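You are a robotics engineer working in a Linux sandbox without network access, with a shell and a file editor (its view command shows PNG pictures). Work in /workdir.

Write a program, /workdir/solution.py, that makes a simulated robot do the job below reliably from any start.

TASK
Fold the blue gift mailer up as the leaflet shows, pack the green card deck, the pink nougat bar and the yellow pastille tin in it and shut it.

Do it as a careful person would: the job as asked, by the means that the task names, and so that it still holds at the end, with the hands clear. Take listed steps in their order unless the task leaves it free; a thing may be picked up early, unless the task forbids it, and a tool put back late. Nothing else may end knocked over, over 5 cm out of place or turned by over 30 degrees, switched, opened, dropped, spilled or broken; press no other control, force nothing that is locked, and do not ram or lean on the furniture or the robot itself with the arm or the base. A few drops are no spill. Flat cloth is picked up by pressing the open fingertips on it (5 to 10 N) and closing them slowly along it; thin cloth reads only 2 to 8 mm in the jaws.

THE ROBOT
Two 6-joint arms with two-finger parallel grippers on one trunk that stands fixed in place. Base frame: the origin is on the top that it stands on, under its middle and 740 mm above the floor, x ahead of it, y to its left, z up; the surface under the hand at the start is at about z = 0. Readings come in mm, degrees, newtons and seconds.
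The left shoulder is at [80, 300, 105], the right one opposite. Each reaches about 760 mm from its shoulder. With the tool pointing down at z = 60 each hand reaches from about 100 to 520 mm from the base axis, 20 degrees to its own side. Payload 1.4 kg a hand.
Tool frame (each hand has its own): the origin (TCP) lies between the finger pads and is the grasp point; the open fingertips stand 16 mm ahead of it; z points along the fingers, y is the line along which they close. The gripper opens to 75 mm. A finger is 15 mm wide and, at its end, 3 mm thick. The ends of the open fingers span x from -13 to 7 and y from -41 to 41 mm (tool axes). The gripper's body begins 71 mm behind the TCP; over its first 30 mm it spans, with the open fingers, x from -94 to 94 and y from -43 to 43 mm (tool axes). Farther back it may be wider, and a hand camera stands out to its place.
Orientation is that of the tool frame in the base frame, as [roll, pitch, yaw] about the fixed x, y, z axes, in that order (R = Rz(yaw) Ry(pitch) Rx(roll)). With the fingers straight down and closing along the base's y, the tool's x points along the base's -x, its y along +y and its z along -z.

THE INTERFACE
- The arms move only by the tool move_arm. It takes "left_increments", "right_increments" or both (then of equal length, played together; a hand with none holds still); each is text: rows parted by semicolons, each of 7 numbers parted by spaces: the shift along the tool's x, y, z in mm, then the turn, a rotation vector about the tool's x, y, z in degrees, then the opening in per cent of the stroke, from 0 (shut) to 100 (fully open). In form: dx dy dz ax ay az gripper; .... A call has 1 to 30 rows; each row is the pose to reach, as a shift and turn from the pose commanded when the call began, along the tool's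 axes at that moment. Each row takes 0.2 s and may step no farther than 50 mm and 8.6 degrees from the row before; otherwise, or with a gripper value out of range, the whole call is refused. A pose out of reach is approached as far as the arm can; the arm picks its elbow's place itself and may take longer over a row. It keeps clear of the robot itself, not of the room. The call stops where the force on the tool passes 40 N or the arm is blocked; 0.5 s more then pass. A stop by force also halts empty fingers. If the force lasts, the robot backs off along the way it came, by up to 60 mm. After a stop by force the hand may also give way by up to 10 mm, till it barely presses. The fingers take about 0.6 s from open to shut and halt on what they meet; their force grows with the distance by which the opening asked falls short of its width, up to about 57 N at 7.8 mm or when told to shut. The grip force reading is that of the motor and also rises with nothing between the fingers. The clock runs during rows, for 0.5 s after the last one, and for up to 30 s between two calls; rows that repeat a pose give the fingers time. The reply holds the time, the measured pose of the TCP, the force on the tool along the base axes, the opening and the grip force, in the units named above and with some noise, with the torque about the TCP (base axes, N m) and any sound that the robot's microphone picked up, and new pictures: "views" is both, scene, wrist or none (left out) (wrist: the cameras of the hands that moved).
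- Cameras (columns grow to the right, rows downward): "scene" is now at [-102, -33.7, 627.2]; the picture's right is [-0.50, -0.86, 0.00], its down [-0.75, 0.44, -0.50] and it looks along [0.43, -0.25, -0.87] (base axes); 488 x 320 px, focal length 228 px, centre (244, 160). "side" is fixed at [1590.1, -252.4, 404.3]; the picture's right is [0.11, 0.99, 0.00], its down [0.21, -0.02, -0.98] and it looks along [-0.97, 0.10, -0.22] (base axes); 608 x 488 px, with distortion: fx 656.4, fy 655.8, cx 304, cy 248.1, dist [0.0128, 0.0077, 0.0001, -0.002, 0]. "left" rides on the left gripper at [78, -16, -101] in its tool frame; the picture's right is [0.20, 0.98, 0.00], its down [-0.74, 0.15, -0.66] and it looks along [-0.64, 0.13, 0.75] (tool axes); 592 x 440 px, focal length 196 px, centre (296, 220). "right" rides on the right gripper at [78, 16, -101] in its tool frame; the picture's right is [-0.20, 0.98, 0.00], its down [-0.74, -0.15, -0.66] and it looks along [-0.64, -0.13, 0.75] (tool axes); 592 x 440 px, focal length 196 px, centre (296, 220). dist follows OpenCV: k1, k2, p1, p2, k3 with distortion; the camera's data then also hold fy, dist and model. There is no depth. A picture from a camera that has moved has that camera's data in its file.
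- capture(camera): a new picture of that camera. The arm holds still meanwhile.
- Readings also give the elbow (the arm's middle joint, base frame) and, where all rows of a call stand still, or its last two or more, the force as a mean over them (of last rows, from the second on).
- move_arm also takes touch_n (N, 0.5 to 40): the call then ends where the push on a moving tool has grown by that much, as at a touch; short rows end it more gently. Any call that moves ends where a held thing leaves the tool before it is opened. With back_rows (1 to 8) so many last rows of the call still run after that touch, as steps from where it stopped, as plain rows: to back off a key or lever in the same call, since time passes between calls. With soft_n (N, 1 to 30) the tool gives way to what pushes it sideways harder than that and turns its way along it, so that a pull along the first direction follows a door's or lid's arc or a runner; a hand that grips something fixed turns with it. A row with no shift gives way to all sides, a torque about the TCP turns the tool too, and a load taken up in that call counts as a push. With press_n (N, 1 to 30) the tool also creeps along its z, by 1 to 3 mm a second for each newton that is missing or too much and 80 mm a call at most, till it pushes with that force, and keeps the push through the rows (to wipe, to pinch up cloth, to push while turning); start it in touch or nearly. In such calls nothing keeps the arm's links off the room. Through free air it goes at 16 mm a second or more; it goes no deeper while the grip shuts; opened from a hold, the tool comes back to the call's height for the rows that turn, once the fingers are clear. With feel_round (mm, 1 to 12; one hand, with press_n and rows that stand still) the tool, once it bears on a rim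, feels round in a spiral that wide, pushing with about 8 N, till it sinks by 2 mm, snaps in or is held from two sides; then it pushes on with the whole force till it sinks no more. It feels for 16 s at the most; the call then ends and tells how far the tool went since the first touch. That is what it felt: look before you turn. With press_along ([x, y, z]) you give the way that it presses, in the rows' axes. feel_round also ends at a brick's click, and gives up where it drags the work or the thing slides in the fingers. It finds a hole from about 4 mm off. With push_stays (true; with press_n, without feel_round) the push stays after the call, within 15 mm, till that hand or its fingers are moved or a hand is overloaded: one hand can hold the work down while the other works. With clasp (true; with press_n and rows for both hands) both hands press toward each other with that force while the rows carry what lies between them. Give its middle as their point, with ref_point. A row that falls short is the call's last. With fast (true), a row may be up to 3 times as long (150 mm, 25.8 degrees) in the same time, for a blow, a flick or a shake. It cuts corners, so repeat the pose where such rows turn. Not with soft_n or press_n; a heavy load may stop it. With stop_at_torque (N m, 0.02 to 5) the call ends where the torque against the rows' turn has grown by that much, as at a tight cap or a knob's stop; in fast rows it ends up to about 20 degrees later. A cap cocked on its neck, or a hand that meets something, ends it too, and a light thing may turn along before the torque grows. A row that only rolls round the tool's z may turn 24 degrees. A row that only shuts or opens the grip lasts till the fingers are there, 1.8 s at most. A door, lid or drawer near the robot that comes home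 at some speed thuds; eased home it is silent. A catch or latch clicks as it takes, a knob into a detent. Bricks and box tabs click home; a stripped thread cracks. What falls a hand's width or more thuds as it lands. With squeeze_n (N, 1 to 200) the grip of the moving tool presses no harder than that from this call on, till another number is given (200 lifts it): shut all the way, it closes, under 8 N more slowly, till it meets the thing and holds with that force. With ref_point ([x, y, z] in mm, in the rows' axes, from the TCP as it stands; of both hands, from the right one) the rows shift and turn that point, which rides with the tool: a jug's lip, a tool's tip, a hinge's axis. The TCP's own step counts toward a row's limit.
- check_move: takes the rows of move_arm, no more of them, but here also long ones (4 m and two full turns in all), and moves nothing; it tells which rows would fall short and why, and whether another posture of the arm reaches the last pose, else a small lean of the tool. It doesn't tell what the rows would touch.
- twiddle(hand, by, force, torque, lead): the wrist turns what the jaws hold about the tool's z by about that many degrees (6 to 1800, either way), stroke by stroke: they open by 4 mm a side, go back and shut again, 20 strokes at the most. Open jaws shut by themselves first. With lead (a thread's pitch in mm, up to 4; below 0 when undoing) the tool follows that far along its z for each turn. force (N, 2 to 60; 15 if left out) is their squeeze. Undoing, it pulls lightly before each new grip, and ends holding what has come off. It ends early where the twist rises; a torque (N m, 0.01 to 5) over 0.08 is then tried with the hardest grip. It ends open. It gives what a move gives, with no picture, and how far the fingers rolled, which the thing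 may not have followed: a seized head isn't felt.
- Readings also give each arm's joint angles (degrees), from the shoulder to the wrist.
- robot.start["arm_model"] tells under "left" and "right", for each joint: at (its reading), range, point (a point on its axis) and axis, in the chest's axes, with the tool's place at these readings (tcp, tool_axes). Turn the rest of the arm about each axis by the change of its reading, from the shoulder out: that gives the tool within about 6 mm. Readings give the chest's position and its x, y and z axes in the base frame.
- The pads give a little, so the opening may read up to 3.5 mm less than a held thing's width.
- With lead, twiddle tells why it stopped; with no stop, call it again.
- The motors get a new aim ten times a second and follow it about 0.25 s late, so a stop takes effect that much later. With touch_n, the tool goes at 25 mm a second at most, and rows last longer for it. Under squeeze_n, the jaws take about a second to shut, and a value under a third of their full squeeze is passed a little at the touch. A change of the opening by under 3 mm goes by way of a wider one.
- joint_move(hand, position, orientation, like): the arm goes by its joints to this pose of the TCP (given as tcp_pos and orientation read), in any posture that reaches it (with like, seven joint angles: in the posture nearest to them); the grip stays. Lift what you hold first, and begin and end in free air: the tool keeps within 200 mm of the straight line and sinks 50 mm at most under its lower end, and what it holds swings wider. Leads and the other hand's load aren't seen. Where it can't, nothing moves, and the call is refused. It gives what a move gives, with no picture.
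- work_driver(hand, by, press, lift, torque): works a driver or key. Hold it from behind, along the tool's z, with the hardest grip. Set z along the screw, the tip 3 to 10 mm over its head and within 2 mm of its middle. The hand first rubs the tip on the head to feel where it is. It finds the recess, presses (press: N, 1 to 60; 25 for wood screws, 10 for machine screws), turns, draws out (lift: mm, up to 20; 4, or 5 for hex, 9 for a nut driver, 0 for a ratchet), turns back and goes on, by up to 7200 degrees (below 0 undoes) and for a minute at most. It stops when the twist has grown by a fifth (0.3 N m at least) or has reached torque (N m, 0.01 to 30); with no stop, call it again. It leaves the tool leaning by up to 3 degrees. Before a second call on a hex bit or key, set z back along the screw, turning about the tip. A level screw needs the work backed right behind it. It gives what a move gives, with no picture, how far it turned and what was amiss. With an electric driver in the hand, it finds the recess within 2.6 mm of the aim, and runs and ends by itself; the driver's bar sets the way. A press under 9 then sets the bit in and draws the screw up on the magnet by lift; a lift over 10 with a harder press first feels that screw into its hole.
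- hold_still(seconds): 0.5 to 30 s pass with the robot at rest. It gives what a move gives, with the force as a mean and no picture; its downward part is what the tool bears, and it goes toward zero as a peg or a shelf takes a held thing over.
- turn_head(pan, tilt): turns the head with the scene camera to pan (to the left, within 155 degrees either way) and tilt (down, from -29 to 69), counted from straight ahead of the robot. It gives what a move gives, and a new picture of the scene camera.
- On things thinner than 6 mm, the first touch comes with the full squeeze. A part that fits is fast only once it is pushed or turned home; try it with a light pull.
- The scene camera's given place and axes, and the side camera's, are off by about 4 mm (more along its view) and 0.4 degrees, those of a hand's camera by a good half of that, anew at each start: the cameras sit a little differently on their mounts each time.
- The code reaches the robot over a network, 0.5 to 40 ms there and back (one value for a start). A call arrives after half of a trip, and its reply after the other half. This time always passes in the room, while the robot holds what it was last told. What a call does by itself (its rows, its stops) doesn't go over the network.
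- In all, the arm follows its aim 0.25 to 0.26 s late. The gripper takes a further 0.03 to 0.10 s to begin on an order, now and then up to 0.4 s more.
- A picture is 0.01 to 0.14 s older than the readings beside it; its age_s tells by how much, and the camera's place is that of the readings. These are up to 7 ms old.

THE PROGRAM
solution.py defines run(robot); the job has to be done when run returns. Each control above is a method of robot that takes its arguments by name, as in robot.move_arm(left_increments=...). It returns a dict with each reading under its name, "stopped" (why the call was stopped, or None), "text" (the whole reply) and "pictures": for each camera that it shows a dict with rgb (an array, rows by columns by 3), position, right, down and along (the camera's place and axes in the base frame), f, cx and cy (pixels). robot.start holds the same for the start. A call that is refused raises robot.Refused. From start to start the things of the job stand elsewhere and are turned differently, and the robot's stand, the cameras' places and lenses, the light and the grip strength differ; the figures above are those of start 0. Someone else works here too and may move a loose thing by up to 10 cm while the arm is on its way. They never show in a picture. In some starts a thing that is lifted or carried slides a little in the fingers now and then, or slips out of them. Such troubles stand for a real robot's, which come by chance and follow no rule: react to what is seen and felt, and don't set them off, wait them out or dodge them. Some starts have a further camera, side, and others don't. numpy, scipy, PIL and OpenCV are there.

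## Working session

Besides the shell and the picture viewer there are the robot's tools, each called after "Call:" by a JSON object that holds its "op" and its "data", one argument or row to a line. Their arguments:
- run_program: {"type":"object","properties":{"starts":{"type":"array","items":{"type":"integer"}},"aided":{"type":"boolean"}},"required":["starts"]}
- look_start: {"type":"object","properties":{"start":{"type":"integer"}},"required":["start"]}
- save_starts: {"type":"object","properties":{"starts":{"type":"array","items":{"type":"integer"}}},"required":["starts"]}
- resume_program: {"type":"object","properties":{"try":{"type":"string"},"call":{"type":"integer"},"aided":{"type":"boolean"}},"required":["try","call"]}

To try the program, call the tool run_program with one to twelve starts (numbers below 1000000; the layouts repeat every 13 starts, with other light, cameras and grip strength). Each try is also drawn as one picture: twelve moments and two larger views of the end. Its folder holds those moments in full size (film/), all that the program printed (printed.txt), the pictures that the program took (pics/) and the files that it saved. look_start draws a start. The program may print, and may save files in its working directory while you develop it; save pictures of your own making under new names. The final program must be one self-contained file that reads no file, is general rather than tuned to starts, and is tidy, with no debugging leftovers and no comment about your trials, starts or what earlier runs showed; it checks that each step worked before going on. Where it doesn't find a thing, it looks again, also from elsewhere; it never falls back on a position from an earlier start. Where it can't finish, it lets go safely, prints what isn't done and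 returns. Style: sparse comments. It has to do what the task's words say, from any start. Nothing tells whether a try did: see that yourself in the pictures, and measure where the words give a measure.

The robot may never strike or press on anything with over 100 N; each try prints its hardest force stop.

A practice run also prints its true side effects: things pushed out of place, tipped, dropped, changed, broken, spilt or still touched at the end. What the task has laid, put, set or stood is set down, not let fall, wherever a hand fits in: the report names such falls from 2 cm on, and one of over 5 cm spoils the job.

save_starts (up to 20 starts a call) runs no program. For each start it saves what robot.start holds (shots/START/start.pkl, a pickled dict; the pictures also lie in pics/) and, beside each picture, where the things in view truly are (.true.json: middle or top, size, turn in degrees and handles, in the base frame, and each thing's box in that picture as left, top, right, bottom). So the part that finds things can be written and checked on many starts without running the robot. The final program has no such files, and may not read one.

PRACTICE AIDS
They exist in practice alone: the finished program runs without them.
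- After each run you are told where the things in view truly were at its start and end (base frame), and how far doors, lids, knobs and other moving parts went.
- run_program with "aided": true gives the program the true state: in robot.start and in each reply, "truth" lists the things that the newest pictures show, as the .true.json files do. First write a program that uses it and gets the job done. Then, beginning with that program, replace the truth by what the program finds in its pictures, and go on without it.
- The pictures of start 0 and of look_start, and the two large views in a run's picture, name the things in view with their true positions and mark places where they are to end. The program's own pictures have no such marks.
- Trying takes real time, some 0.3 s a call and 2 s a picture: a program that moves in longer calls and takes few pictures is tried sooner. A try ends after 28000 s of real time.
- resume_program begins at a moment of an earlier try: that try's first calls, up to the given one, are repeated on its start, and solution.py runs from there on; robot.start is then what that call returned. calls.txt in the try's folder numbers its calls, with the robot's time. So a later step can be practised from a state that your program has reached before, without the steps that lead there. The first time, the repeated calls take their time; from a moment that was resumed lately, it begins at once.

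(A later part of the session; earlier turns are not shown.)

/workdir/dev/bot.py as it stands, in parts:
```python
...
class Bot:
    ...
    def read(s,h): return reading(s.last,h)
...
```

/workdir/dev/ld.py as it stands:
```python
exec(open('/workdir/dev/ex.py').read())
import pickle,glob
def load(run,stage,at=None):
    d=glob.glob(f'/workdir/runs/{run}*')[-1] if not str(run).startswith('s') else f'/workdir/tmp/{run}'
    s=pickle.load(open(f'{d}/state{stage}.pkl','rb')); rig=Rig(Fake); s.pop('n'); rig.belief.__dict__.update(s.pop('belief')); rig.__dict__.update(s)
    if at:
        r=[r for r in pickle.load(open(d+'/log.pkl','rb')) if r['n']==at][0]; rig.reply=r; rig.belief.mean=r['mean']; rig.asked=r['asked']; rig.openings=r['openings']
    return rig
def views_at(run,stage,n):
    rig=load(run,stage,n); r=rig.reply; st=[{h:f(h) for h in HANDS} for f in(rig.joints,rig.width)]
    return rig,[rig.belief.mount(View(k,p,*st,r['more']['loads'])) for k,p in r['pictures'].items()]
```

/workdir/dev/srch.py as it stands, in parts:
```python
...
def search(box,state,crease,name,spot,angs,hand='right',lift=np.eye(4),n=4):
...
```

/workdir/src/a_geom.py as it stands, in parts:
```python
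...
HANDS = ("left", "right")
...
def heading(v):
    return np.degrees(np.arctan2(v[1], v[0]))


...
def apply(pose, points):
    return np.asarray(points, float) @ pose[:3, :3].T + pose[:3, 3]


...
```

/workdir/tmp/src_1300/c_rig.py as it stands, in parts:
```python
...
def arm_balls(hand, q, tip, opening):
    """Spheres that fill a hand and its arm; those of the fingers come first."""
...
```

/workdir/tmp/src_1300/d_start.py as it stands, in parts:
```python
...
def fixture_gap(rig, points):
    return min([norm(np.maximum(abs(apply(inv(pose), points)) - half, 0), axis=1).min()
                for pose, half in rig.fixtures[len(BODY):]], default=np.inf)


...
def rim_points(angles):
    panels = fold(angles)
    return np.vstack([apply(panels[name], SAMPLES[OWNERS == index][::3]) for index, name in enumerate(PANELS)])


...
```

```bash
cd /workdir && grep -n "def likeness" -A16 src/b_see.py; grep -n "def span" -A4 src/*.py; sed -n 120,340p src/d_start.py
```

```text
293:def likeness(views, panels, name):
294-    """The agreement, and how well a panel's bare cut edge shows against other card to the hands' cameras."""
295-    rim = apply(panels[name], SAMPLES[OWNERS == list(PANELS).index(name)])
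296-    cuts = [sample(view.cuts, view.project(rim)).mean() for view in views if view.name in HANDS]
297-    return agreement(views, panels) + 1500 * sum(cuts)
298-
299-
300-def find_moved(view, belief, reach):
301-    """Best place of the mailer, folded as it is, within this reach of where it was."""
302-    best = belief.box
303-    for step, count in ((reach / 5, 5), (reach / 20, 2)):
304-        steps = step * np.arange(-count, count + 1)
305-        best = max((best @ planar(*change) for change in itertools.product(steps, steps, steps[1:-1] / 3)),
306-                   key=lambda box: agreement([view], fold(belief.angles, box)))
307-    return best
308-
309-
src/d_start.py:51:def span(crease, low, high):
src/d_start.py-52-    return [{crease: angle} for angle in range(low, high + 1, 4)]
src/d_start.py-53-
src/d_start.py-54-
src/d_start.py-55-def check(rig, *cameras, moved=0.0, spans=()):
--
src/g_shut.py:74:def spanning(a, b, azimuth, lean):
src/g_shut.py-75-    """Pose and opening of a hand with its fingertips at two points, leaning as nearly as it can in this way."""
src/g_shut.py-76-    across = (a - b) / norm(a - b)
src/g_shut.py-77-    side = np.cross(across, tool(a, azimuth, lean)[:3, 2])
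src/g_shut.py-78-    pose = shift(*(a + b) / 2)
            if rig.room(hand, STROKE)(joints) > 5:
                rig.travel(hand, joints, STROKE)
        for camera in ("scene", *HANDS):
            note_items(rig, rig.look(camera))
            if name in rig.items:
                return
    raise Trouble(f"the {name} is not in sight")


GRASPS = [turn(azimuth * Z) @ tool((-10, 0, 5), 0, lean, 180) for lean in (0, 15, -15, 30) for azimuth in (0, 180)]
END_GRASPS = [shift(x) @ grasp for grasp in GRASPS for x in (-18, 18)]


def handling_ease(rig, hand, name, pose):
    if solve(hand, pose)[1] < -5:
        return -100
    clearance = rig.room(hand, ITEMS[name][1] + 12, rig.obstacles(skip=[name]), REST, floor=-32, berth=4)
    return rig.ease(hand, [shift(z=height) @ pose for height in (0, 60)], clearance)


def pick(rig, name, grasps=GRASPS, later_ease=lambda hand, grasp: np.inf):
    """Takes an item off the table and returns the hand that has it."""
    def ease(option):
        least = min(12, handling_ease(rig, option[0], name, pose @ grasps[option[1]]))
        return min(least, later_ease(option[0], grasps[option[1]]) if least > -10 else -200) - 6 * misses[option]

    width, misses = ITEMS[name][1], Counter()
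    for spare in (16, 16, 16, 9, 16, 9, 16, 6):
        if name not in rig.items:
            seek(rig, name)
        pose = rig.items[name]
        near = sorted(HANDS, key=lambda hand: norm(pose[:3, 3] - shoulder(hand)))
        _, (hand, index) = rig.best([(hand, index) for index in range(len(grasps)) for hand in near], ease)
        grasp = grasps[index]
        rig.travel(OTHER[hand], REST)
        rig.travel(hand, shift(z=55) @ pose @ grasp, STROKE)
        seen = find_item(rig.look(hand)[0], name, rig.table)
        if seen is None:
            misses[hand, index] += 1
            del rig.items[name]
            continue
        rig.items[name] = seen = seen @ turn(180 * Z * (seen[:, 0] @ pose[:, 0] < 0))
        if norm((seen - pose)[:3, 3]) > 14:
            continue
        misses[hand, index] += 1
        with contextlib.suppress(Trouble):
            rig.go(hand, Step(shift(z=25) @ seen @ grasp, width + spare), Step(seen @ grasp, speed=60, wait=0.2),
                   Step(opening=0, wait=1), Step(shift(z=50) @ seen @ grasp), squeeze_n=30)
        del rig.items[name]
        if holds(rig, hand, name):
            rig.loads[hand], rig.grasps[hand] = name, grasp
            return hand
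        rig.go(hand, Step(opening=width + spare), Step(shift(z=55) @ seen @ grasp))
        note_items(rig, rig.look(hand))
    raise Trouble(f"the {name} could not be picked up")


def holds(rig, hand, name):
    return bool(rig.openings[hand] == 0 and abs(rig.width(hand) - ITEMS[name][1] + 1) < 6)


def set_down(rig, hand, pose, over, gap):
    """Takes a hand's load down to a pose from one over it and lets go there. Returns whether it got there."""
    name = rig.loads[hand]
    try:
        rig.travel(hand, over)
        if holds(rig, hand, name):
            rig.go(hand, Step(shift(z=12) @ pose), Step(shift(z=-1.5) @ pose, speed=30))
    except Trouble:
        if holds(rig, hand, name) and norm((rig.pose(hand) - pose)[:3, 3]) > 20:
            raise
    arrived = holds(rig, hand, name)
    del rig.loads[hand], rig.grasps[hand]
    rig.go(hand, Step(opening=ITEMS[name][1] + gap, wait=0.6), *map(Step, (shift(z=14) @ pose, over) * arrived))
    return arrived


def inside_table(rig, points):
    return sample(rig.table, cells(points))


def fixture_gap(rig, points):
    return min([norm(np.maximum(abs(apply(inv(pose), points)) - half, 0), axis=1).min()
                for pose, half in rig.fixtures[len(BODY):]], default=np.inf)


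def feet_gap(points):
    return norm((points - FEET[:, None])[..., :2], axis=2).min()


def distances(outlines):
    free = np.ones(GRID.shape[:2], np.uint8)
    for outline in outlines:
        cv2.fillConvexPoly(free, cv2.convexHull(np.int32(np.round(cells(outline)))), 0)
    return CELL * ndimage.distance_transform_edt(free)


def parking_places(rig, name, origin, outlines):
    """Free poses for an item outside these outlines, the better ones first."""
    away = distances(outlines + [cuboid((-45, 45), (-45, 45), (0,)) + foot for foot in FEET]
                     + [apply(pose, item_corners(other)) for other, pose in rig.items.items() if other != name])
    rim = cuboid((-0.5, 0, 0.5), (-0.5, 0.5), (0,)) * ITEMS[name]
    spots = GRID[::4, ::4][(away[::4, ::4] > 45) & (rig.table[::4, ::4] > 45)]
    spots = spots[norm((spots - FEET[1:, None]) / [170, 215, 1], axis=2).min(0) > 1]
    spots = spots[np.argsort(norm(spots - origin[:3, 3], axis=1) - 4 * np.minimum(inside_table(rig, spots), 120))]
    places = [planar(x, y, yaw) for x, y, _ in spots for yaw in range(0, 360, 30)]
    places = [place for place in places if sample(away, cells(apply(place, rim)), 99).min() > 25
              and fixture_gap(rig, apply(place, item_corners(name))) > 15]
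    return sorted(places, key=lambda place: inside_table(rig, apply(place, rim)).min() < 30)


def parking_ease(rig, name, places, hand, grasp):
    """The best of these places for a hand with its ease. A hand had better not reach across behind the mast."""
    return rig.best(places, lambda place: handling_ease(rig, hand, name, place @ grasp)
                    - 20 * (place[0, 3] < 80 and SIGN[hand] * place[1, 3] > 0), 16)


def park(rig, hand, places):
    name, grasp = rig.loads[hand], rig.grasps[hand]
    _, place = parking_ease(rig, name, places, hand, grasp)
    if set_down(rig, hand, place @ grasp, shift(z=50) @ place @ grasp, 16):
        rig.items[name] = place


def clear_area(rig, boxes):
    """Sets aside the items that lie in the work areas or where the flat blank would be at any of these poses."""
    outlines = rig.work_areas + [apply(box, panel[3]) for box in boxes for panel in PANELS.values()]
    away = distances(outlines)
    for name in list(ITEMS) * 3:
        if name not in rig.items:
            seek(rig, name)
        if sample(away, cells(apply(rig.items[name], item_corners(name))), 99).min() < 15:
            places = parking_places(rig, name, rig.items[name], outlines)
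            park(rig, pick(rig, name, GRASPS + END_GRASPS, lambda *grip: parking_ease(rig, name, places, *grip)[0]), places)


def rim_points(angles):
    panels = fold(angles)
    return np.vstack([apply(panels[name], SAMPLES[OWNERS == index][::3]) for index, name in enumerate(PANELS)])


def slide_way(rig, goal, ease=lambda boxes: np.inf):
    """Poses on a way for the mailer that keeps it off the leaflet, the robot's feet and the table's edge."""
    start, shape = rig.belief.box, rim_points(rig.belief.angles)

    def way(bow):
        return [shift(*4 * share * (1 - share) * bow) @ blend(start, goal, share) for share in np.linspace(0, 1, 17)]

    def margins(box):
        points = apply(box, shape)
        return [fixture_gap(rig, points), feet_gap(points),
                inside_table(rig, apply(box, [30 * Y]))[0]]

    def cost(bow):
        sweep = np.array([apply(box, FLAT) for box in way(bow)])
        return (norm(bow) + 40 * sum(norm(sweep - pose[:3, 3], axis=2).min() < 70 for pose in rig.items.values())
                + sum(np.maximum(needed - margins(box), 0) @ [5, 3, 3] for box in way(bow)))

    needed = np.min([(20, 80, 90), margins(start), margins(goal)], 0)
    bows = sorted(cuboid(range(-120, 121, 30), range(-120, 121, 30), (0,)), key=cost)[:12]
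    return way(min(bows, key=lambda bow: cost(bow) + 8 * max(0, 8 - ease(way(bow)[2:-1:2]))))


def dabbing(hand, point):
    """A pose that presses a fingertip on a point from straight under the wrist, as far as reach allows."""
    reach = (point - shoulder(hand))[:2]
    return tool(point, heading(reach), np.interp(norm(reach), (170, 260, 450, 620), (0, 12, 12, 35)), 180)


def best_stroke(rig, way):
    """Poses by hand for the longest part of a way along which two fingertips can lead the blank."""
    spots = [(0, 0), (0, -95), (0, 100), (0, 180), (0, 265)]
    spots += [(s * x, y) for x, y in ((130, 0), (210, 0), (112, -88), (112, 88), (110, 185)) for s in (1, -1)]
    tracks = {}
    for hand, spot in itertools.product(HANDS, spots):
        clearance = rig.room(hand, 0, rig.fixtures, REST, floor=-20)
        tracks[hand, spot] = list(itertools.takewhile(
            lambda pose: (inside_table(rig, pose[None, :3, 3])[0] > 25
                          and rig.ease(hand, [pose, shift(z=40) @ pose], clearance) > 8),
            [dabbing(hand, apply(box, [*spot, CARD])) for box in way]))

    def stroke(pair):
        def apart(poses):
            clearance = rig.room("left", 0, [], rig.belief.aim("right", poses[1])[0], floor=-50)
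            return clearance(rig.belief.aim("left", poses[0])[0]) > 35
        return list(itertools.takewhile(apart, zip(*[tracks[key] for key in zip(HANDS, pair)])))

    pairs = sorted(itertools.permutations(spots, 2), key=lambda pair: -norm(np.subtract(*pair)))
    _, pair = rig.best([pair for pair in pairs if norm(np.subtract(*pair)) > 200], lambda p: len(stroke(p)), len(way))
    return dict(zip(HANDS, zip(*stroke(pair))))


def slide(rig, goal, ease):
    """Slides the flat blank with a fingertip of each hand until the work is about as easy as at the goal."""
    for stroke in range(8):
        if way_length(rig.belief.box, goal) < 25 and ease(rig.belief.box) > min(14, ease(goal)) - 2 - stroke:
            return
        way = slide_way(rig, goal)
        clear_area(rig, way)
        tracks, plans = best_stroke(rig, way), {}
        if len(tracks.get("left", ())) < 2:
            break
        for hand in HANDS:
            if rig.ease(OTHER[hand], tracks[OTHER[hand]][:1], rig.room(OTHER[hand], 0, [], floor=-50)) < 30:
                rig.travel(hand, REST)
        for hand in HANDS:
            rig.travel(hand, shift(z=35) @ tracks[hand][0], 0)
        check(rig, *HANDS, moved=1)
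        if norm((rig.belief.box - way[0])[:3, 3]) > 10:
            continue
        for hand, poses in tracks.items():
            rig.press(hand, poses[0], CARD, 7)
            pulls = [SLIDE_DRAG * (b - a)[:3, 3] / (norm((b - a)[:3, 3]) + 0.01) for a, b in zip(poses, poses[1:])]
            plans[hand] = [Step(rig.pushing(hand, pose, pull - 8 * Z), speed=70) for pose, pull in zip(poses[1:], pulls)]
        with contextlib.suppress(Trouble):
            rig.move(plans)
        last = sum(norm(poses - rig.pose(hand), axis=(1, 2)) for hand, poses in tracks.items()).argmin()
        rig.belief.expect_box(way[last], 12)
        rig.move({hand: [Step(poses[last]), Step(shift(z=40) @ poses[last])] for hand, poses in tracks.items()})
        check(rig, "scene", *HANDS)
    raise Trouble("the blank could not be slid to where both hands reach it")
```

```bash
cd /workdir && awk '/^== 1/{f=1} f{print}' runs/084_start75/out.txt | grep -v '^ *fit' | sed -E 's/ +/ /g' | cut -c1-170 | head -32; echo; awk '/^== 10/{f=1} f{print}' runs/084_start73/out.txt | grep -v '^ *fit' | sed -E 's/ +/ /g' | cut -c1-170 | head -30; grep "set_down\|> pick" runs/084_start73/out.txt | head -8
```

```text
== 1 fold the front wall up
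near [213. 90. 0. -78.] 2s ease 21
near [ 286. 258. 0. -149.] 24s ease 19
> pick green card deck .. call 31 t56
 m 32 t88 l d[0 0 1] F[-3 -1 -1] o75.0 | 131 122 2 -79 0
 m 34 t93 l d[-1 -2 -1] F[ 0 0 -1] o56.5 | 131 122 2 -79 0
< pick left
> set_down left [ 251. -395. 5. -150.] [ 251. -395. 55. -150.] 16 call 34 t93
RETRY ['raise_front:1487', 'clear_area:1268', 'park:1255', 'set_down:1200', 'travel:949', 'reach:811'] the left hand cannot reach its place box [132.7 120.7 -79. ] err [ 
> recover call 34 t93
 m 35 t94 l d[-1 -1 0] F[ 1 0 -1] o56.5 | 131 122 2 -79 0
 m 36 t96 r d[0 1 0] F[1 0 1] o75.0 | 131 122 2 -79 0
 > measure_afresh (..) call 36 t96
 m 40 t97 r d[-2 1 0] F[ 0 0 -1] o75.0 | 131 122 2 -79 0
 m 41 t99 l d[0 0 1] F[0 1 1] o56.5 | 131 122 2 -79 0
 > set_down left [ 371. 405. 5. -150.] [ 371. 405. 55. -150.] 16 call 41 t99
 m 42 t101 l d[0 2 0] F[-2 -1 -2] o56.5 | 131 122 2 -79 0
 m 43 t102 l d[0 0 2] F[2 1 5] o56.5 | 131 122 2 -79 0
 m 44 t105 l d[-1 0 -1] F[-1 0 -1] o73.5 | 131 122 2 -79 0
 < set_down True
 m 45 t106 l d[ 0 0 -1] F[1 0 1] o73.5 | 131 122 2 -79 0
 > measure_afresh (..) call 45 t106
near [220. 95. 0. -80.] 2s ease 20
near [ 286. 258. 0. -149.] 24s ease 19
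> pick green card deck .. call 48 t106
 m 49 t136 l d[-2 0 1] F[-2 -1 0] o73.5 | 131 122 2 -79 0
 m 51 t141 l d[ 1 1 -2] F[-3 -1 -1] o56.5 | 131 122 2 -79 0
< pick left
> set_down left [ 251. -395. 5. -150.] [ 251. -395. 55. -150.] 16 call 51 t141
RETRY ['raise_front:1487', 'clear_area:1268', 'park:1255', 'set_down:1200', 'travel:949', 'reach:811'] the left hand cannot reach its place box [132. 122.9 -79. ] err [ 1
> recover call 51 t141
 m 52 t142 l d[ 0 0 -1] F[-2 -1 -2] o56.5 | 131 122 2 -79 0

== 10 pack the pink nougat bar
> pack pink nougat bar call 355 t701
 > pick pink nougat bar call 355 t701
 m 356 t705 r d[ 1 -1 0] F[ 0 -4 0] o75.0 | 267 -5 2 -86 0
 m 358 t711 r d[-1 -1 0] F[1 0 1] o75.0 | 267 -5 2 -86 0
 m 359 t718 l d[ 0 -1 0] F[1 1 0] o75.0 | 267 -5 2 -86 0
 m 360 t719 l d[0 2 0] F[ 1 2 -1] o75.0 | 267 -5 2 -86 0
 m 362 t721 l d[ 1 0 -1] F[ 2 0 -1] o75.0 | 267 -5 2 -86 0
 !! 364 stopp stopped in row 15 (left hand): the held thing left the tool; the commanded pose is now the measured one
 m 364 t727 l d[0 1 0] F[-1 -1 0] o11.0 | 267 -5 2 -86 0
 m 365 t728 l d[-5 -4 -1] F[-1 -1 0] o52.2 | 267 -5 2 -86 0
 m 367 t730 r d[ 1 -1 -1] F[-1 0 -1] o75.0 | 267 -5 2 -86 0
 m 369 t732 l d[-5 -5 -1] F[-1 -1 1] o75.0 | 267 -5 2 -86 0
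 !! 372 stopp stopped in row 6 (left hand): the force on the tool passed its limit at 42 N (the readings are from after the stop); the commanded pose is now the measured 
 m 372 t735 l d[ 0 3 -38] F[1 1 6] o44.9 | 267 -5 2 -86 0
 m 373 t737 l d[3 4 1] F[ 0 0 -1] o44.9 | 267 -5 2 -86 0
 m 375 t743 l d[ 0 5 12] F[ 1 -1 1] o44.9 | 267 -5 2 -86 0
RETRY ['pack:2083', 'lay_in:2071', 'pick:1170', 'travel:952', 'route:945'] the right hand finds no clear way box [269.3 -6. -86. ] err [ 2.3 -1. -0. ] z2 t0 F 83/84 B 85/
> recover call 376 t744
 m 377 t762 l d[0 0 0] F[ 0 0 -1] o59.8 | 267 -5 2 -86 0
 m 378 t764 r d[ 0 -1 0] F[-1 0 -2] o75.0 | 267 -5 2 -86 0
 > measure_afresh () call 378 t764
 m 382 t765 r d[-1 -2 -1] F[-1 -1 -1] o75.0 | 267 -5 2 -86 0
 m 384 t767 l d[-1 0 0] F[ 0 -1 0] o59.8 | 267 -5 2 -86 0
 > measure_afresh () call 384 t767
> pack pink nougat bar call 387 t767
 > pick pink nougat bar call 387 t767
 m 388 t774 l d[0 1 2] F[-1 1 1] o75.0 | 267 -5 2 -86 0
 m 389 t775 l d[1 2 0] F[2 2 0] o75.0 | 267 -5 2 -86 0
 !! 391 stopp stopped in row 15 (left hand): the held thing left the tool; the commanded pose is now the measured one
> pick pink nougat bar ..  call 32 t60
> set_down left [-30. 110.   5.   0.] [-30. 110.  55.   0.] 16 call 35 t98
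< set_down True
> pick yellow pastille tin ..  call 38 t108
> set_down left [-90. 190.   5.   0.] [-90. 190.  55.   0.] 16 call 41 t119
< set_down True
 > pick green card deck call 342 t676
 > set_down right [269. -15.   8. -86.] [257. -16. 115. -86.] 8 call 350 t695
```

```bash
cd /workdir && awk '/!! 391/{f=1} f{print}' runs/084_start73/out.txt | grep -v '^ *fit' | sed -E 's/ +/ /g' | cut -c1-150 | head -24; python - <<'E'
import pickle,numpy as np
L=pickle.load(open('/workdir/runs/084_start73/log.pkl','rb')); old=None
for r in L:
    if r['n']<350: continue
    t={x['name'].split()[-1]:(x.get('centre'),x.get('yaw'),x.get('tilt')) for x in r.get('truth') or [] if 'bar' in x['name'] or 'tin' in x['name']}
    it={k.split()[-1]:v[:2,3].round().tolist() for k,v in r['more']['items'].items()}
    if t and t!=old: print(r['n'],t,it,np.round(r['left_tcp_pos']),np.round(r['left_joint angles'])); old=t
print(np.round(L[-1]['left_joint angles']),L[-1]['asked'])
E
sed -n 1,72p src/g_shut.py; sed -n 1,50p src/d_start.py; sed -n 98,120p src/d_start.py
```

```text
 !! 391 stopp stopped in row 15 (left hand): the held thing left the tool; the commanded pose is now the measured one
 m 391 t780 l d[ 0 0 -24] F[-1 -1 1] o12.0 | 267 -5 2 -86 0
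 m 392 t782 l d[-3 -4 -2] F[ 1 2 -1] o52.0 | 267 -5 2 -86 0
 m 394 t783 r d[0 0 0] F[2 0 1] o75.0 | 267 -5 2 -86 0
 m 396 t785 l d[-4 -5 0] F[-1 0 1] o75.0 | 267 -5 2 -86 0
 !! 399 stopp stopped in row 7 (left hand): the force on the tool passed its limit at 44 N (the readings are from after the stop); the commanded pose 
 m 399 t790 l d[ -6 -5 -37] F[-1 1 5] o42.8 | 267 -5 2 -86 0
 m 400 t791 l d[5 6 0] F[ 1 0 -1] o51.8 | 267 -5 2 -86 0
 m 402 t793 r d[-1 2 0] F[ 1 -1 0] o75.0 | 267 -5 2 -86 0
 m 404 t795 l d[5 7 0] F[ 1 2 -1] o74.8 | 267 -5 2 -86 0
 !! 407 stopp stopped in row 7 (left hand): the force on the tool passed its limit at 46 N (the readings are from after the stop); the commanded pose 
 m 407 t798 l d[ 0 1 -38] F[2 0 5] o51.5 | 267 -5 2 -86 0
 m 408 t800 l d[7 3 1] F[-1 0 -1] o51.8 | 267 -5 2 -86 0
 m 410 t807 l d[ 0 5 11] F[0 0 0] o51.8 | 267 -5 2 -86 0
 m 412 t815 r d[ 5 1 -2] F[ 0 -1 1] o75.0 | 267 -5 2 -86 0
 !! 413 right row 1 (row 1: meet the robot's body; short by 6.0 mm and 2.0 degrees)
 m 413 t816 r d[ 48 -65 -22] F[2 4 3] o75.0 | 267 -5 2 -86 0
 !! 414 right row 2 (row 2: meet the robot's body; short by 5.0 mm and 2.0 degrees)
 m 414 t817 r d[ 48 -64 -21] F[2 0 0] o75.0 | 267 -5 2 -86 0
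RETRY ['pack:2083', 'lay_in:2071', 'pick:1170', 'travel:953', 'call:2375', 'call:762', 'call:67', '_answer:53'] row 17 steps farther than a row can; n
> recover call 414 t817
 m 415 t819 l d[-2 0 0] F[-1 -1 -2] o66.7 | 267 -5 2 -86 0
 !! 416 right row 1 (row 1: meet the robot's body; short by 5.0 mm and 4.0 degrees)
 m 416 t820 r d[0 0 0] F[2 0 1] o75.0 | 267 -5 2 -86 0
350 {'bar': ([-47.0, 113.0, 8.0], 180.0, 0), 'tin': ([-104.0, 194.0, 8.0], 0.0, 0)} {'bar': [-40.0, 110.0], 'tin': [-100.0, 190.0]} [244. 385. 162.] [-25. -20.   0. 112.  72.  90.   0.]
357 {'bar': ([-59.0, 119.0, 8.0], -179.0, 0), 'tin': ([-104.0, 194.0, 8.0], 0.0, 0)} {'bar': [-40.0, 110.0], 'tin': [-100.0, 190.0]} [244. 385. 162.] [-25. -20.   0. 112.  72.  90.   0.]
358 {'bar': ([-105.0, 143.0, 8.0], -178.0, 0), 'tin': ([-104.0, 194.0, 8.0], 0.0, 0)} {'bar': [-58.0, 119.0], 'tin': [-100.0, 190.0]} [244. 385. 162.] [-25. -20.   0. 112.  72.  90.   0.]
364 {'bar': ([-84.0, 148.0, 8.0], -164.0, 0), 'tin': ([-103.0, 199.0, 8.0], 2.0, 0)} {'bar': [-101.0, 142.0], 'tin': [-100.0, 190.0]} [-86. 151.  71.] [141.  -4.   0. 120.  65.  89. -37.]
372 {'bar': ([-85.0, 149.0, 8.0], -163.0, 0), 'tin': ([-103.0, 198.0, 8.0], 2.0, 0)} {'tin': [-100.0, 197.0], 'bar': [-81.0, 146.0]} [-63. 162.  32.] [131. -18.   0. 140.  47.  81. -32.]
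391 {'bar': ([-86.0, 158.0, 8.0], -167.0, 0), 'tin': ([-106.0, 198.0, 8.0], 13.0, 0)} {'tin': [-101.0, 197.0], 'bar': [-81.0, 148.0]} [-67. 159.  47.] [138.  -5.   0. 128.  59.  90. -26.]
399 {'bar': ([-94.0, 157.0, 8.0], -167.0, 0), 'tin': ([-106.0, 199.0, 8.0], 13.0, 0)} {'tin': [-102.0, 196.0], 'bar': [-83.0, 157.0]} [-71. 164.  32.] [133. -19.   0. 141.  46.  81. -32.]
400 {'bar': ([-93.0, 156.0, 8.0], -167.0, 0), 'tin': ([-105.0, 206.0, 8.0], 15.0, 0)} {'tin': [-102.0, 196.0]} [-61. 174.  75.] [133. -22.   0. 132.  60.  81. -32.]
[-25. -20.   0. 112.  72.  90.  -0.] {'left': array([-25., -20., 112.,  72.,  90.,   0.]), 'right': array([-25., -20., 112.,  72.,  90.,   0.])}


# ---------------------------------------------------------------- packing

PACK_PLACE = np.array([270.0, 0, -90])


def packing(grasp, level):
    """The hand's pose in the mailer's frame when it lays an item down at this level."""
    heel_room = 75 * max(0, grasp[2, 0]) * np.sign(grasp[0, 0])
    return shift(heel_room, 3, level) @ grasp


def move_to_packing(rig, enough=24):
    """Sets the mailer between the hands unless they reach its lid easily enough."""
    belief = rig.belief
    rooms = {hand: rig.room(hand, 60, rig.fixtures, REST, floor=-30) for hand in HANDS}
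    poses = [*[on_wing(belief.angles, angle, WING_GRIP) for angle in (0, 50, WING_BEND)],
             on_wing(belief.angles, 0, OVER_WING), packing(GRASPS[1], CARD),
             *[guiding(85, *state)[0] for state in ((0, 30, 138, 15), (0, 90, 138), (LOWERED,), (34, 60, 125, 14))]]

    def carrier(box):
        return rig.best(HANDS, lambda hand: grip_ease(rig, hand, [belief.box, box], LEANING)[0], 20)

    def ease(box):
        return min(carrier(box)[0],
                   *[rig.ease(hand, [box @ mirrored(hand, pose) for pose in poses], rooms[hand]) for hand in HANDS])

    if ease(belief.box) < enough and ease(place := place_near(rig, PACK_PLACE, ease, 30)) > ease(belief.box) + 3:
        hand = carrier(place)[1]
        rig.travel(OTHER[hand], REST)
        bring(rig, hand, place)
        let_go(rig, hand)


def shows_inside(rig, name, *cameras):
    """Whether much of an item's colour shows within the mailer's walls."""
    def share(view):
        within = view.cover([apply(rig.belief.box, cuboid((-80, 80), (-48, 48), (CARD, 60)))]) > view.hidden
        whole = view.cover([apply(rig.belief.box @ shift(z=20), item_corners(name))])
        return (item_mask(view, name) & within).sum() / (whole.sum() + 200)
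    return max(map(share, check(rig, *cameras, moved=3))) > 0.2


def lay_in(rig, name):
    """Lays an item in the mailer on top of those that are there."""
    belief, level = rig.belief, CARD + sum(ITEMS[other][2] for other in rig.packed)
    hand = pick(rig, name)
    grasp = rig.grasps[hand]
    pose = packing(turn(180 * Z * (grasp[0, 0] * SIGN[hand] < 0)) @ grasp, level)
    over = turn(6 * X) @ shift(z=110 - level) @ pose
    rig.travel(hand, belief.box @ over)
    check(rig, "scene", hand, moved=3)
    set_down(rig, hand, belief.box @ pose, belief.box @ over, 8)
    return hand


def pack(rig, name):
    if name in rig.items or not shows_inside(rig, name, "scene"):
        if not shows_inside(rig, name, lay_in(rig, name), "scene"):
            raise Trouble(f"the {name} is not in the mailer")
    rig.packed.append(name)


# ---------------------------------------------------------------- shutting

# Flaps bent no farther than needed press on the walls from inside, which keeps the lid shut.
WING_BEND, TUCK_BEND = 94, 118
LOWERED = 56
OVER_WING, WING_GRIP, LID_GRIP = (shift(0, 127, PIVOT) @ turn(-90 * X) @ tool((x, 0, z), 180, 63, 180)
                                  for x, z in ((122, 105), (120, 56), (68, 52)))



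# ---------------------------------------------------------------- finding and shifting things

HEAD = (0, 62)
SLIDE_DRAG = 5.0
FLAT = np.vstack([SAMPLES[::3], cuboid(range(-60, 61, 40), range(-100, 281, 40), (PIVOT,))])


def survey(rig):
    """Draws the arms back and finds the blank, the table, the leaflet and the items."""
    rig.move({hand: [Step(np.r_[rig.asked[hand][0], REST[1:]], STROKE, 200), Step(REST, speed=200)] for hand in HANDS})
    for hand in HANDS:
        rig.anchor(hand)
    view = locate_blank(rig)
    locate_leaflet(rig)
    views, close = [view], []
    for hand in HANDS:
        close += calibrate(rig, hand)
        for pan in (-50 * SIGN[hand], HEAD[0]):
            views += rig.call("turn_head", pan=pan, tilt=HEAD[1])
        rig.travel(hand, REST)
    rig.table = find_table([rig.belief.mount(view) for view in views], rig.belief.panels())
    note_items(rig, [rig.belief.mount(view) for view in close + views])


def locate_blank(rig):
    for pan, tilt in (HEAD, (-35, 55), (35, 55)):
        view, = rig.call("turn_head", pan=pan, tilt=tilt)
        pose, share = find_blank(view)
        rig.belief.expect_box(pose, 10)
        if share > 0.35 and rig.belief.fit([view]) > 0.6:
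            if (pan, tilt) != HEAD:
                rig.call("turn_head", pan=HEAD[0], tilt=HEAD[1])
            return view
    raise Trouble("the mailer is not in sight")


def locate_leaflet(rig):
    def find(pan):
        return find_leaflet(rig.call("turn_head", pan=pan, tilt=HEAD[1])[0], rig.belief.panels())

    for pan in (HEAD[0], -140, 140):
        if (leaflet := find(pan)) is not None and (
                leaflet := find(np.clip(heading(leaflet[:, 3]), -140, 140))) is not None:
            rig.fixtures = [*BODY, (leaflet @ shift(z=-60), LEAFLET_HALF + 60 * Z)]
            break
    rig.call("turn_head", pan=HEAD[0], tilt=HEAD[1])


    for _ in options[:3]:
        taken = [REST] + [view.joints[hand] for view in views]
        rig.travel(hand, max(options, key=lambda o: o[0] ** 2 * min(100, *norm(o[1] - taken, axis=1)))[1])
        views += check(rig, hand, "scene")[:1]
    if views:
        find_fingertips(rig.belief, views)
    return views


def note_items(rig, views):
    for view, name in itertools.product(views, ITEMS):
        pose = None if name in rig.packed else find_item(view, name, rig.table)
        if pose is not None:
            rig.items[name] = pose


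def seek(rig, name):
    """Looks for an item with the head, and then with the hands' cameras all round."""
    rig.items.pop(name, None)
    for swing in (REST[0], -60, 10, 45):
        for hand in HANDS:
            joints = np.r_[swing, REST[1:]]
            if rig.room(hand, STROKE)(joints) > 5:
```

```bash
cd /workdir && cat > dev/leaf.py <<'E'
import pickle,numpy as np,sys,re
for d in sys.argv[1:]:
    L=pickle.load(open(d+'/log.pkl','rb')); old=None; lines=open(d+'/out.txt').read().split('\n')
    fn=[(int(m[2]),m[1]) for l in lines if (m:=re.search(r'> (\w+).*call (\d+)',l))]
    o=[]
    for r in L:
        for x in r.get('truth') or []:
            if 'leaflet' in x['name']:
                p=np.r_[x['centre'][:2],x['yaw']]
                if old is not None and abs(p-old[1]).max()>3: o.append('%d-%d %s %s'%(old[0],r['n'],[f for n,f in fn if n<r['n']][-1],(p-old[1]).astype(int)))
                if old is None or abs(p-old[1]).max()>3: old=(r['n'],p)
                else: old=(r['n'],old[1])
    if o: print(d[-11:],'; '.join(o))
E
python dev/leaf.py runs/084*
```

```text
084_start67 67-87 measure_afresh [ 2 -5 -1]
084_start69 51-78 fold_front [ 5 -3 -2]; 78-100 gauge [5 7 0]; 106-141 bring [-16 -55   4]; 142-143 bring [ 6  0 -1]; 205-300 measure_afresh [ 5 -3 -1]
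084_start72 45-364 pick [-4 -3 -1]
084_start76 19-20 calibrate [18 23  1]; 54-167 bring [  -7 -105   15]; 168-169 bring [ 7  1 -2]; 185-327 gauge [ 0 -6  1]; 414-460 view_profile [ 4 -1 -2]
```

```bash
cd /workdir && cat > tmp/lf.py <<'E'
exec(open('/workdir/dev/ld.py').read())
for run,rng in (('084_start76',(14,172)),('084_start69',(50,145))):
    rig=load(run,1); L=pickle.load(open(f'/workdir/runs/{run}/log.pkl','rb'))
    p,h=rig.fixtures[-1]; print(run,p[:3,3].round(),heading(p[:,0]).round(),h)
    o=[]
    for r in L:
        if not rng[0]<=r['n']<=rng[1]: continue
        rig.belief.mean=r['mean']
        g=fixture_gap(rig,apply(rig.belief.box,rim_points(rig.belief.angles)))
        a=[]
        for hand in HANDS:
            q=np.delete(r[hand+'_joint angles'],2); b=arm_balls(hand,q,rig.belief.hand(hand,q),r[hand+'_opening'])
            a.append(min(fixture_gap(rig,x[None,:3])-x[3] for x in b))
        t=[x for x in r.get('truth') or [] if 'leaflet' in x['name']]
        s=(round(g),*[round(x) if x<40 else '-' for x in a], t and (*map(int,t[0]['centre'][:2]),int(t[0]['yaw'])) or '')
        if not o or o[-1][1][:3]!=s[:3] and (min(g,*a)<30) or t and s[3]!=last: o.append((r['n'],s))
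        if t: last=s[3]
        else: last=globals().get('last')
    print(*['%d:%s'%(n,' '.join(map(str,s))) for n,s in o],sep=' | ')
E
python tmp/lf.py; grep -n "> bring\|> slide\|^== [0-9]" runs/084_start76/out.txt | head -12 | cut -c1-110
```

```text
084_start76 [ 474. -178.   90.] -92.0 [210. 152.  66.]
14:14 - - (428, -171, -91) | 20:14 - 38 (446, -148, -90) | 21:14 - -  | 24:16 - -  | 28:17 - -  | 31:18 - -  | 56:18 - 25  | 59:21 - 27  | 60:31 - 26  | 61:31 - 27  | 62:31 - 9  | 65:25 - -  | 75:31 - 27  | 78:25 - -  | 107:29 - -  | 116:24 - -  | 117:29 - -  | 122:25 - -  | 126:26 - -  | 135:25 - -  | 137:18 - -  | 151:21 - -  | 158:17 - -  | 161:14 - -  | 164:23 - -  | 166:21 - -  | 167:21 - 37 (439, -253, -75) | 168:21 - 28 (442, -253, -76) | 169:21 - 22 (446, -252, -77) | 171:21 - 21 (446, -252, -77)
084_start69 [ 440. -211.   90.] -92.0 [210. 152.  66.]
50:36 - - (392, -205, -90) | 70:42 - 26  | 73:27 - -  | 78:34 - - (395, -207, -91) | 93:28 - -  | 99:21 - -  | 100:21 - - (400, -200, -91) | 103:20 - -  | 111:25 - -  | 113:26 - -  | 126:22 - -  | 138:19 - -  | 140:23 - -  | 141:23 - 32 (384, -255, -87) | 142:23 - 22 (386, -255, -87) | 143:23 - 17 (390, -255, -88) | 144:23 - 16 (390, -255, -88)
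1:== 0 find the mailer
26:== 1 fold the front wall up
59:> slide [ 293.  315.    0. -136.]  call 54 t148
133:== 2 lift the lid
136: > bring right [230. 189.   0. -82.] ([237. 188.  57. -83.]) call 123 t279
169:== 3 fold the back wall up
172:> bring right [200.  42.   0. -82.] call 158 t359
201:== 4 fold the left ears in
206:  > bring right [229. -57.   0. -85.] call 185 t410
224:  > bring right [230. -40.   0. -88.] call 200 t441
240:== 5 fold the right ears in
246:  > bring left [ 203.  108.    0. -108.] call 212 t488
```

```bash
cd /workdir && rm -f tmp/a.png && python - <<'E'
import pickle,numpy as np,cv2
L=pickle.load(open('/workdir/runs/084_start76/log.pkl','rb'))
ns=[r['n'] for r in L if 'scene' in (r.get('pictures') or {}) and r['n']<170]; print(ns)
ims=[]
for r in L:
    if r['n'] in (16,21,*[n for n in ns if n>100]) and 'scene' in (r.get('pictures') or {}):
        im=np.ascontiguousarray(r['pictures']['scene']['rgb'][...,::-1]); cv2.putText(im,str(r['n']),(5,20),0,.7,(0,0,255),2); ims.append(im)
ims=ims[:9]; ims+= [ims[0]*0]*(-len(ims)%3)
cv2.imwrite('tmp/a.png',np.vstack([np.hstack(ims[i:i+3]) for i in range(0,len(ims),3)]))
E
```

```text
[4, 5, 6, 7, 10, 13, 16, 17, 18, 23, 27, 30, 31, 32, 59, 66, 79, 86, 116, 135, 148, 155, 161, 164]
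```

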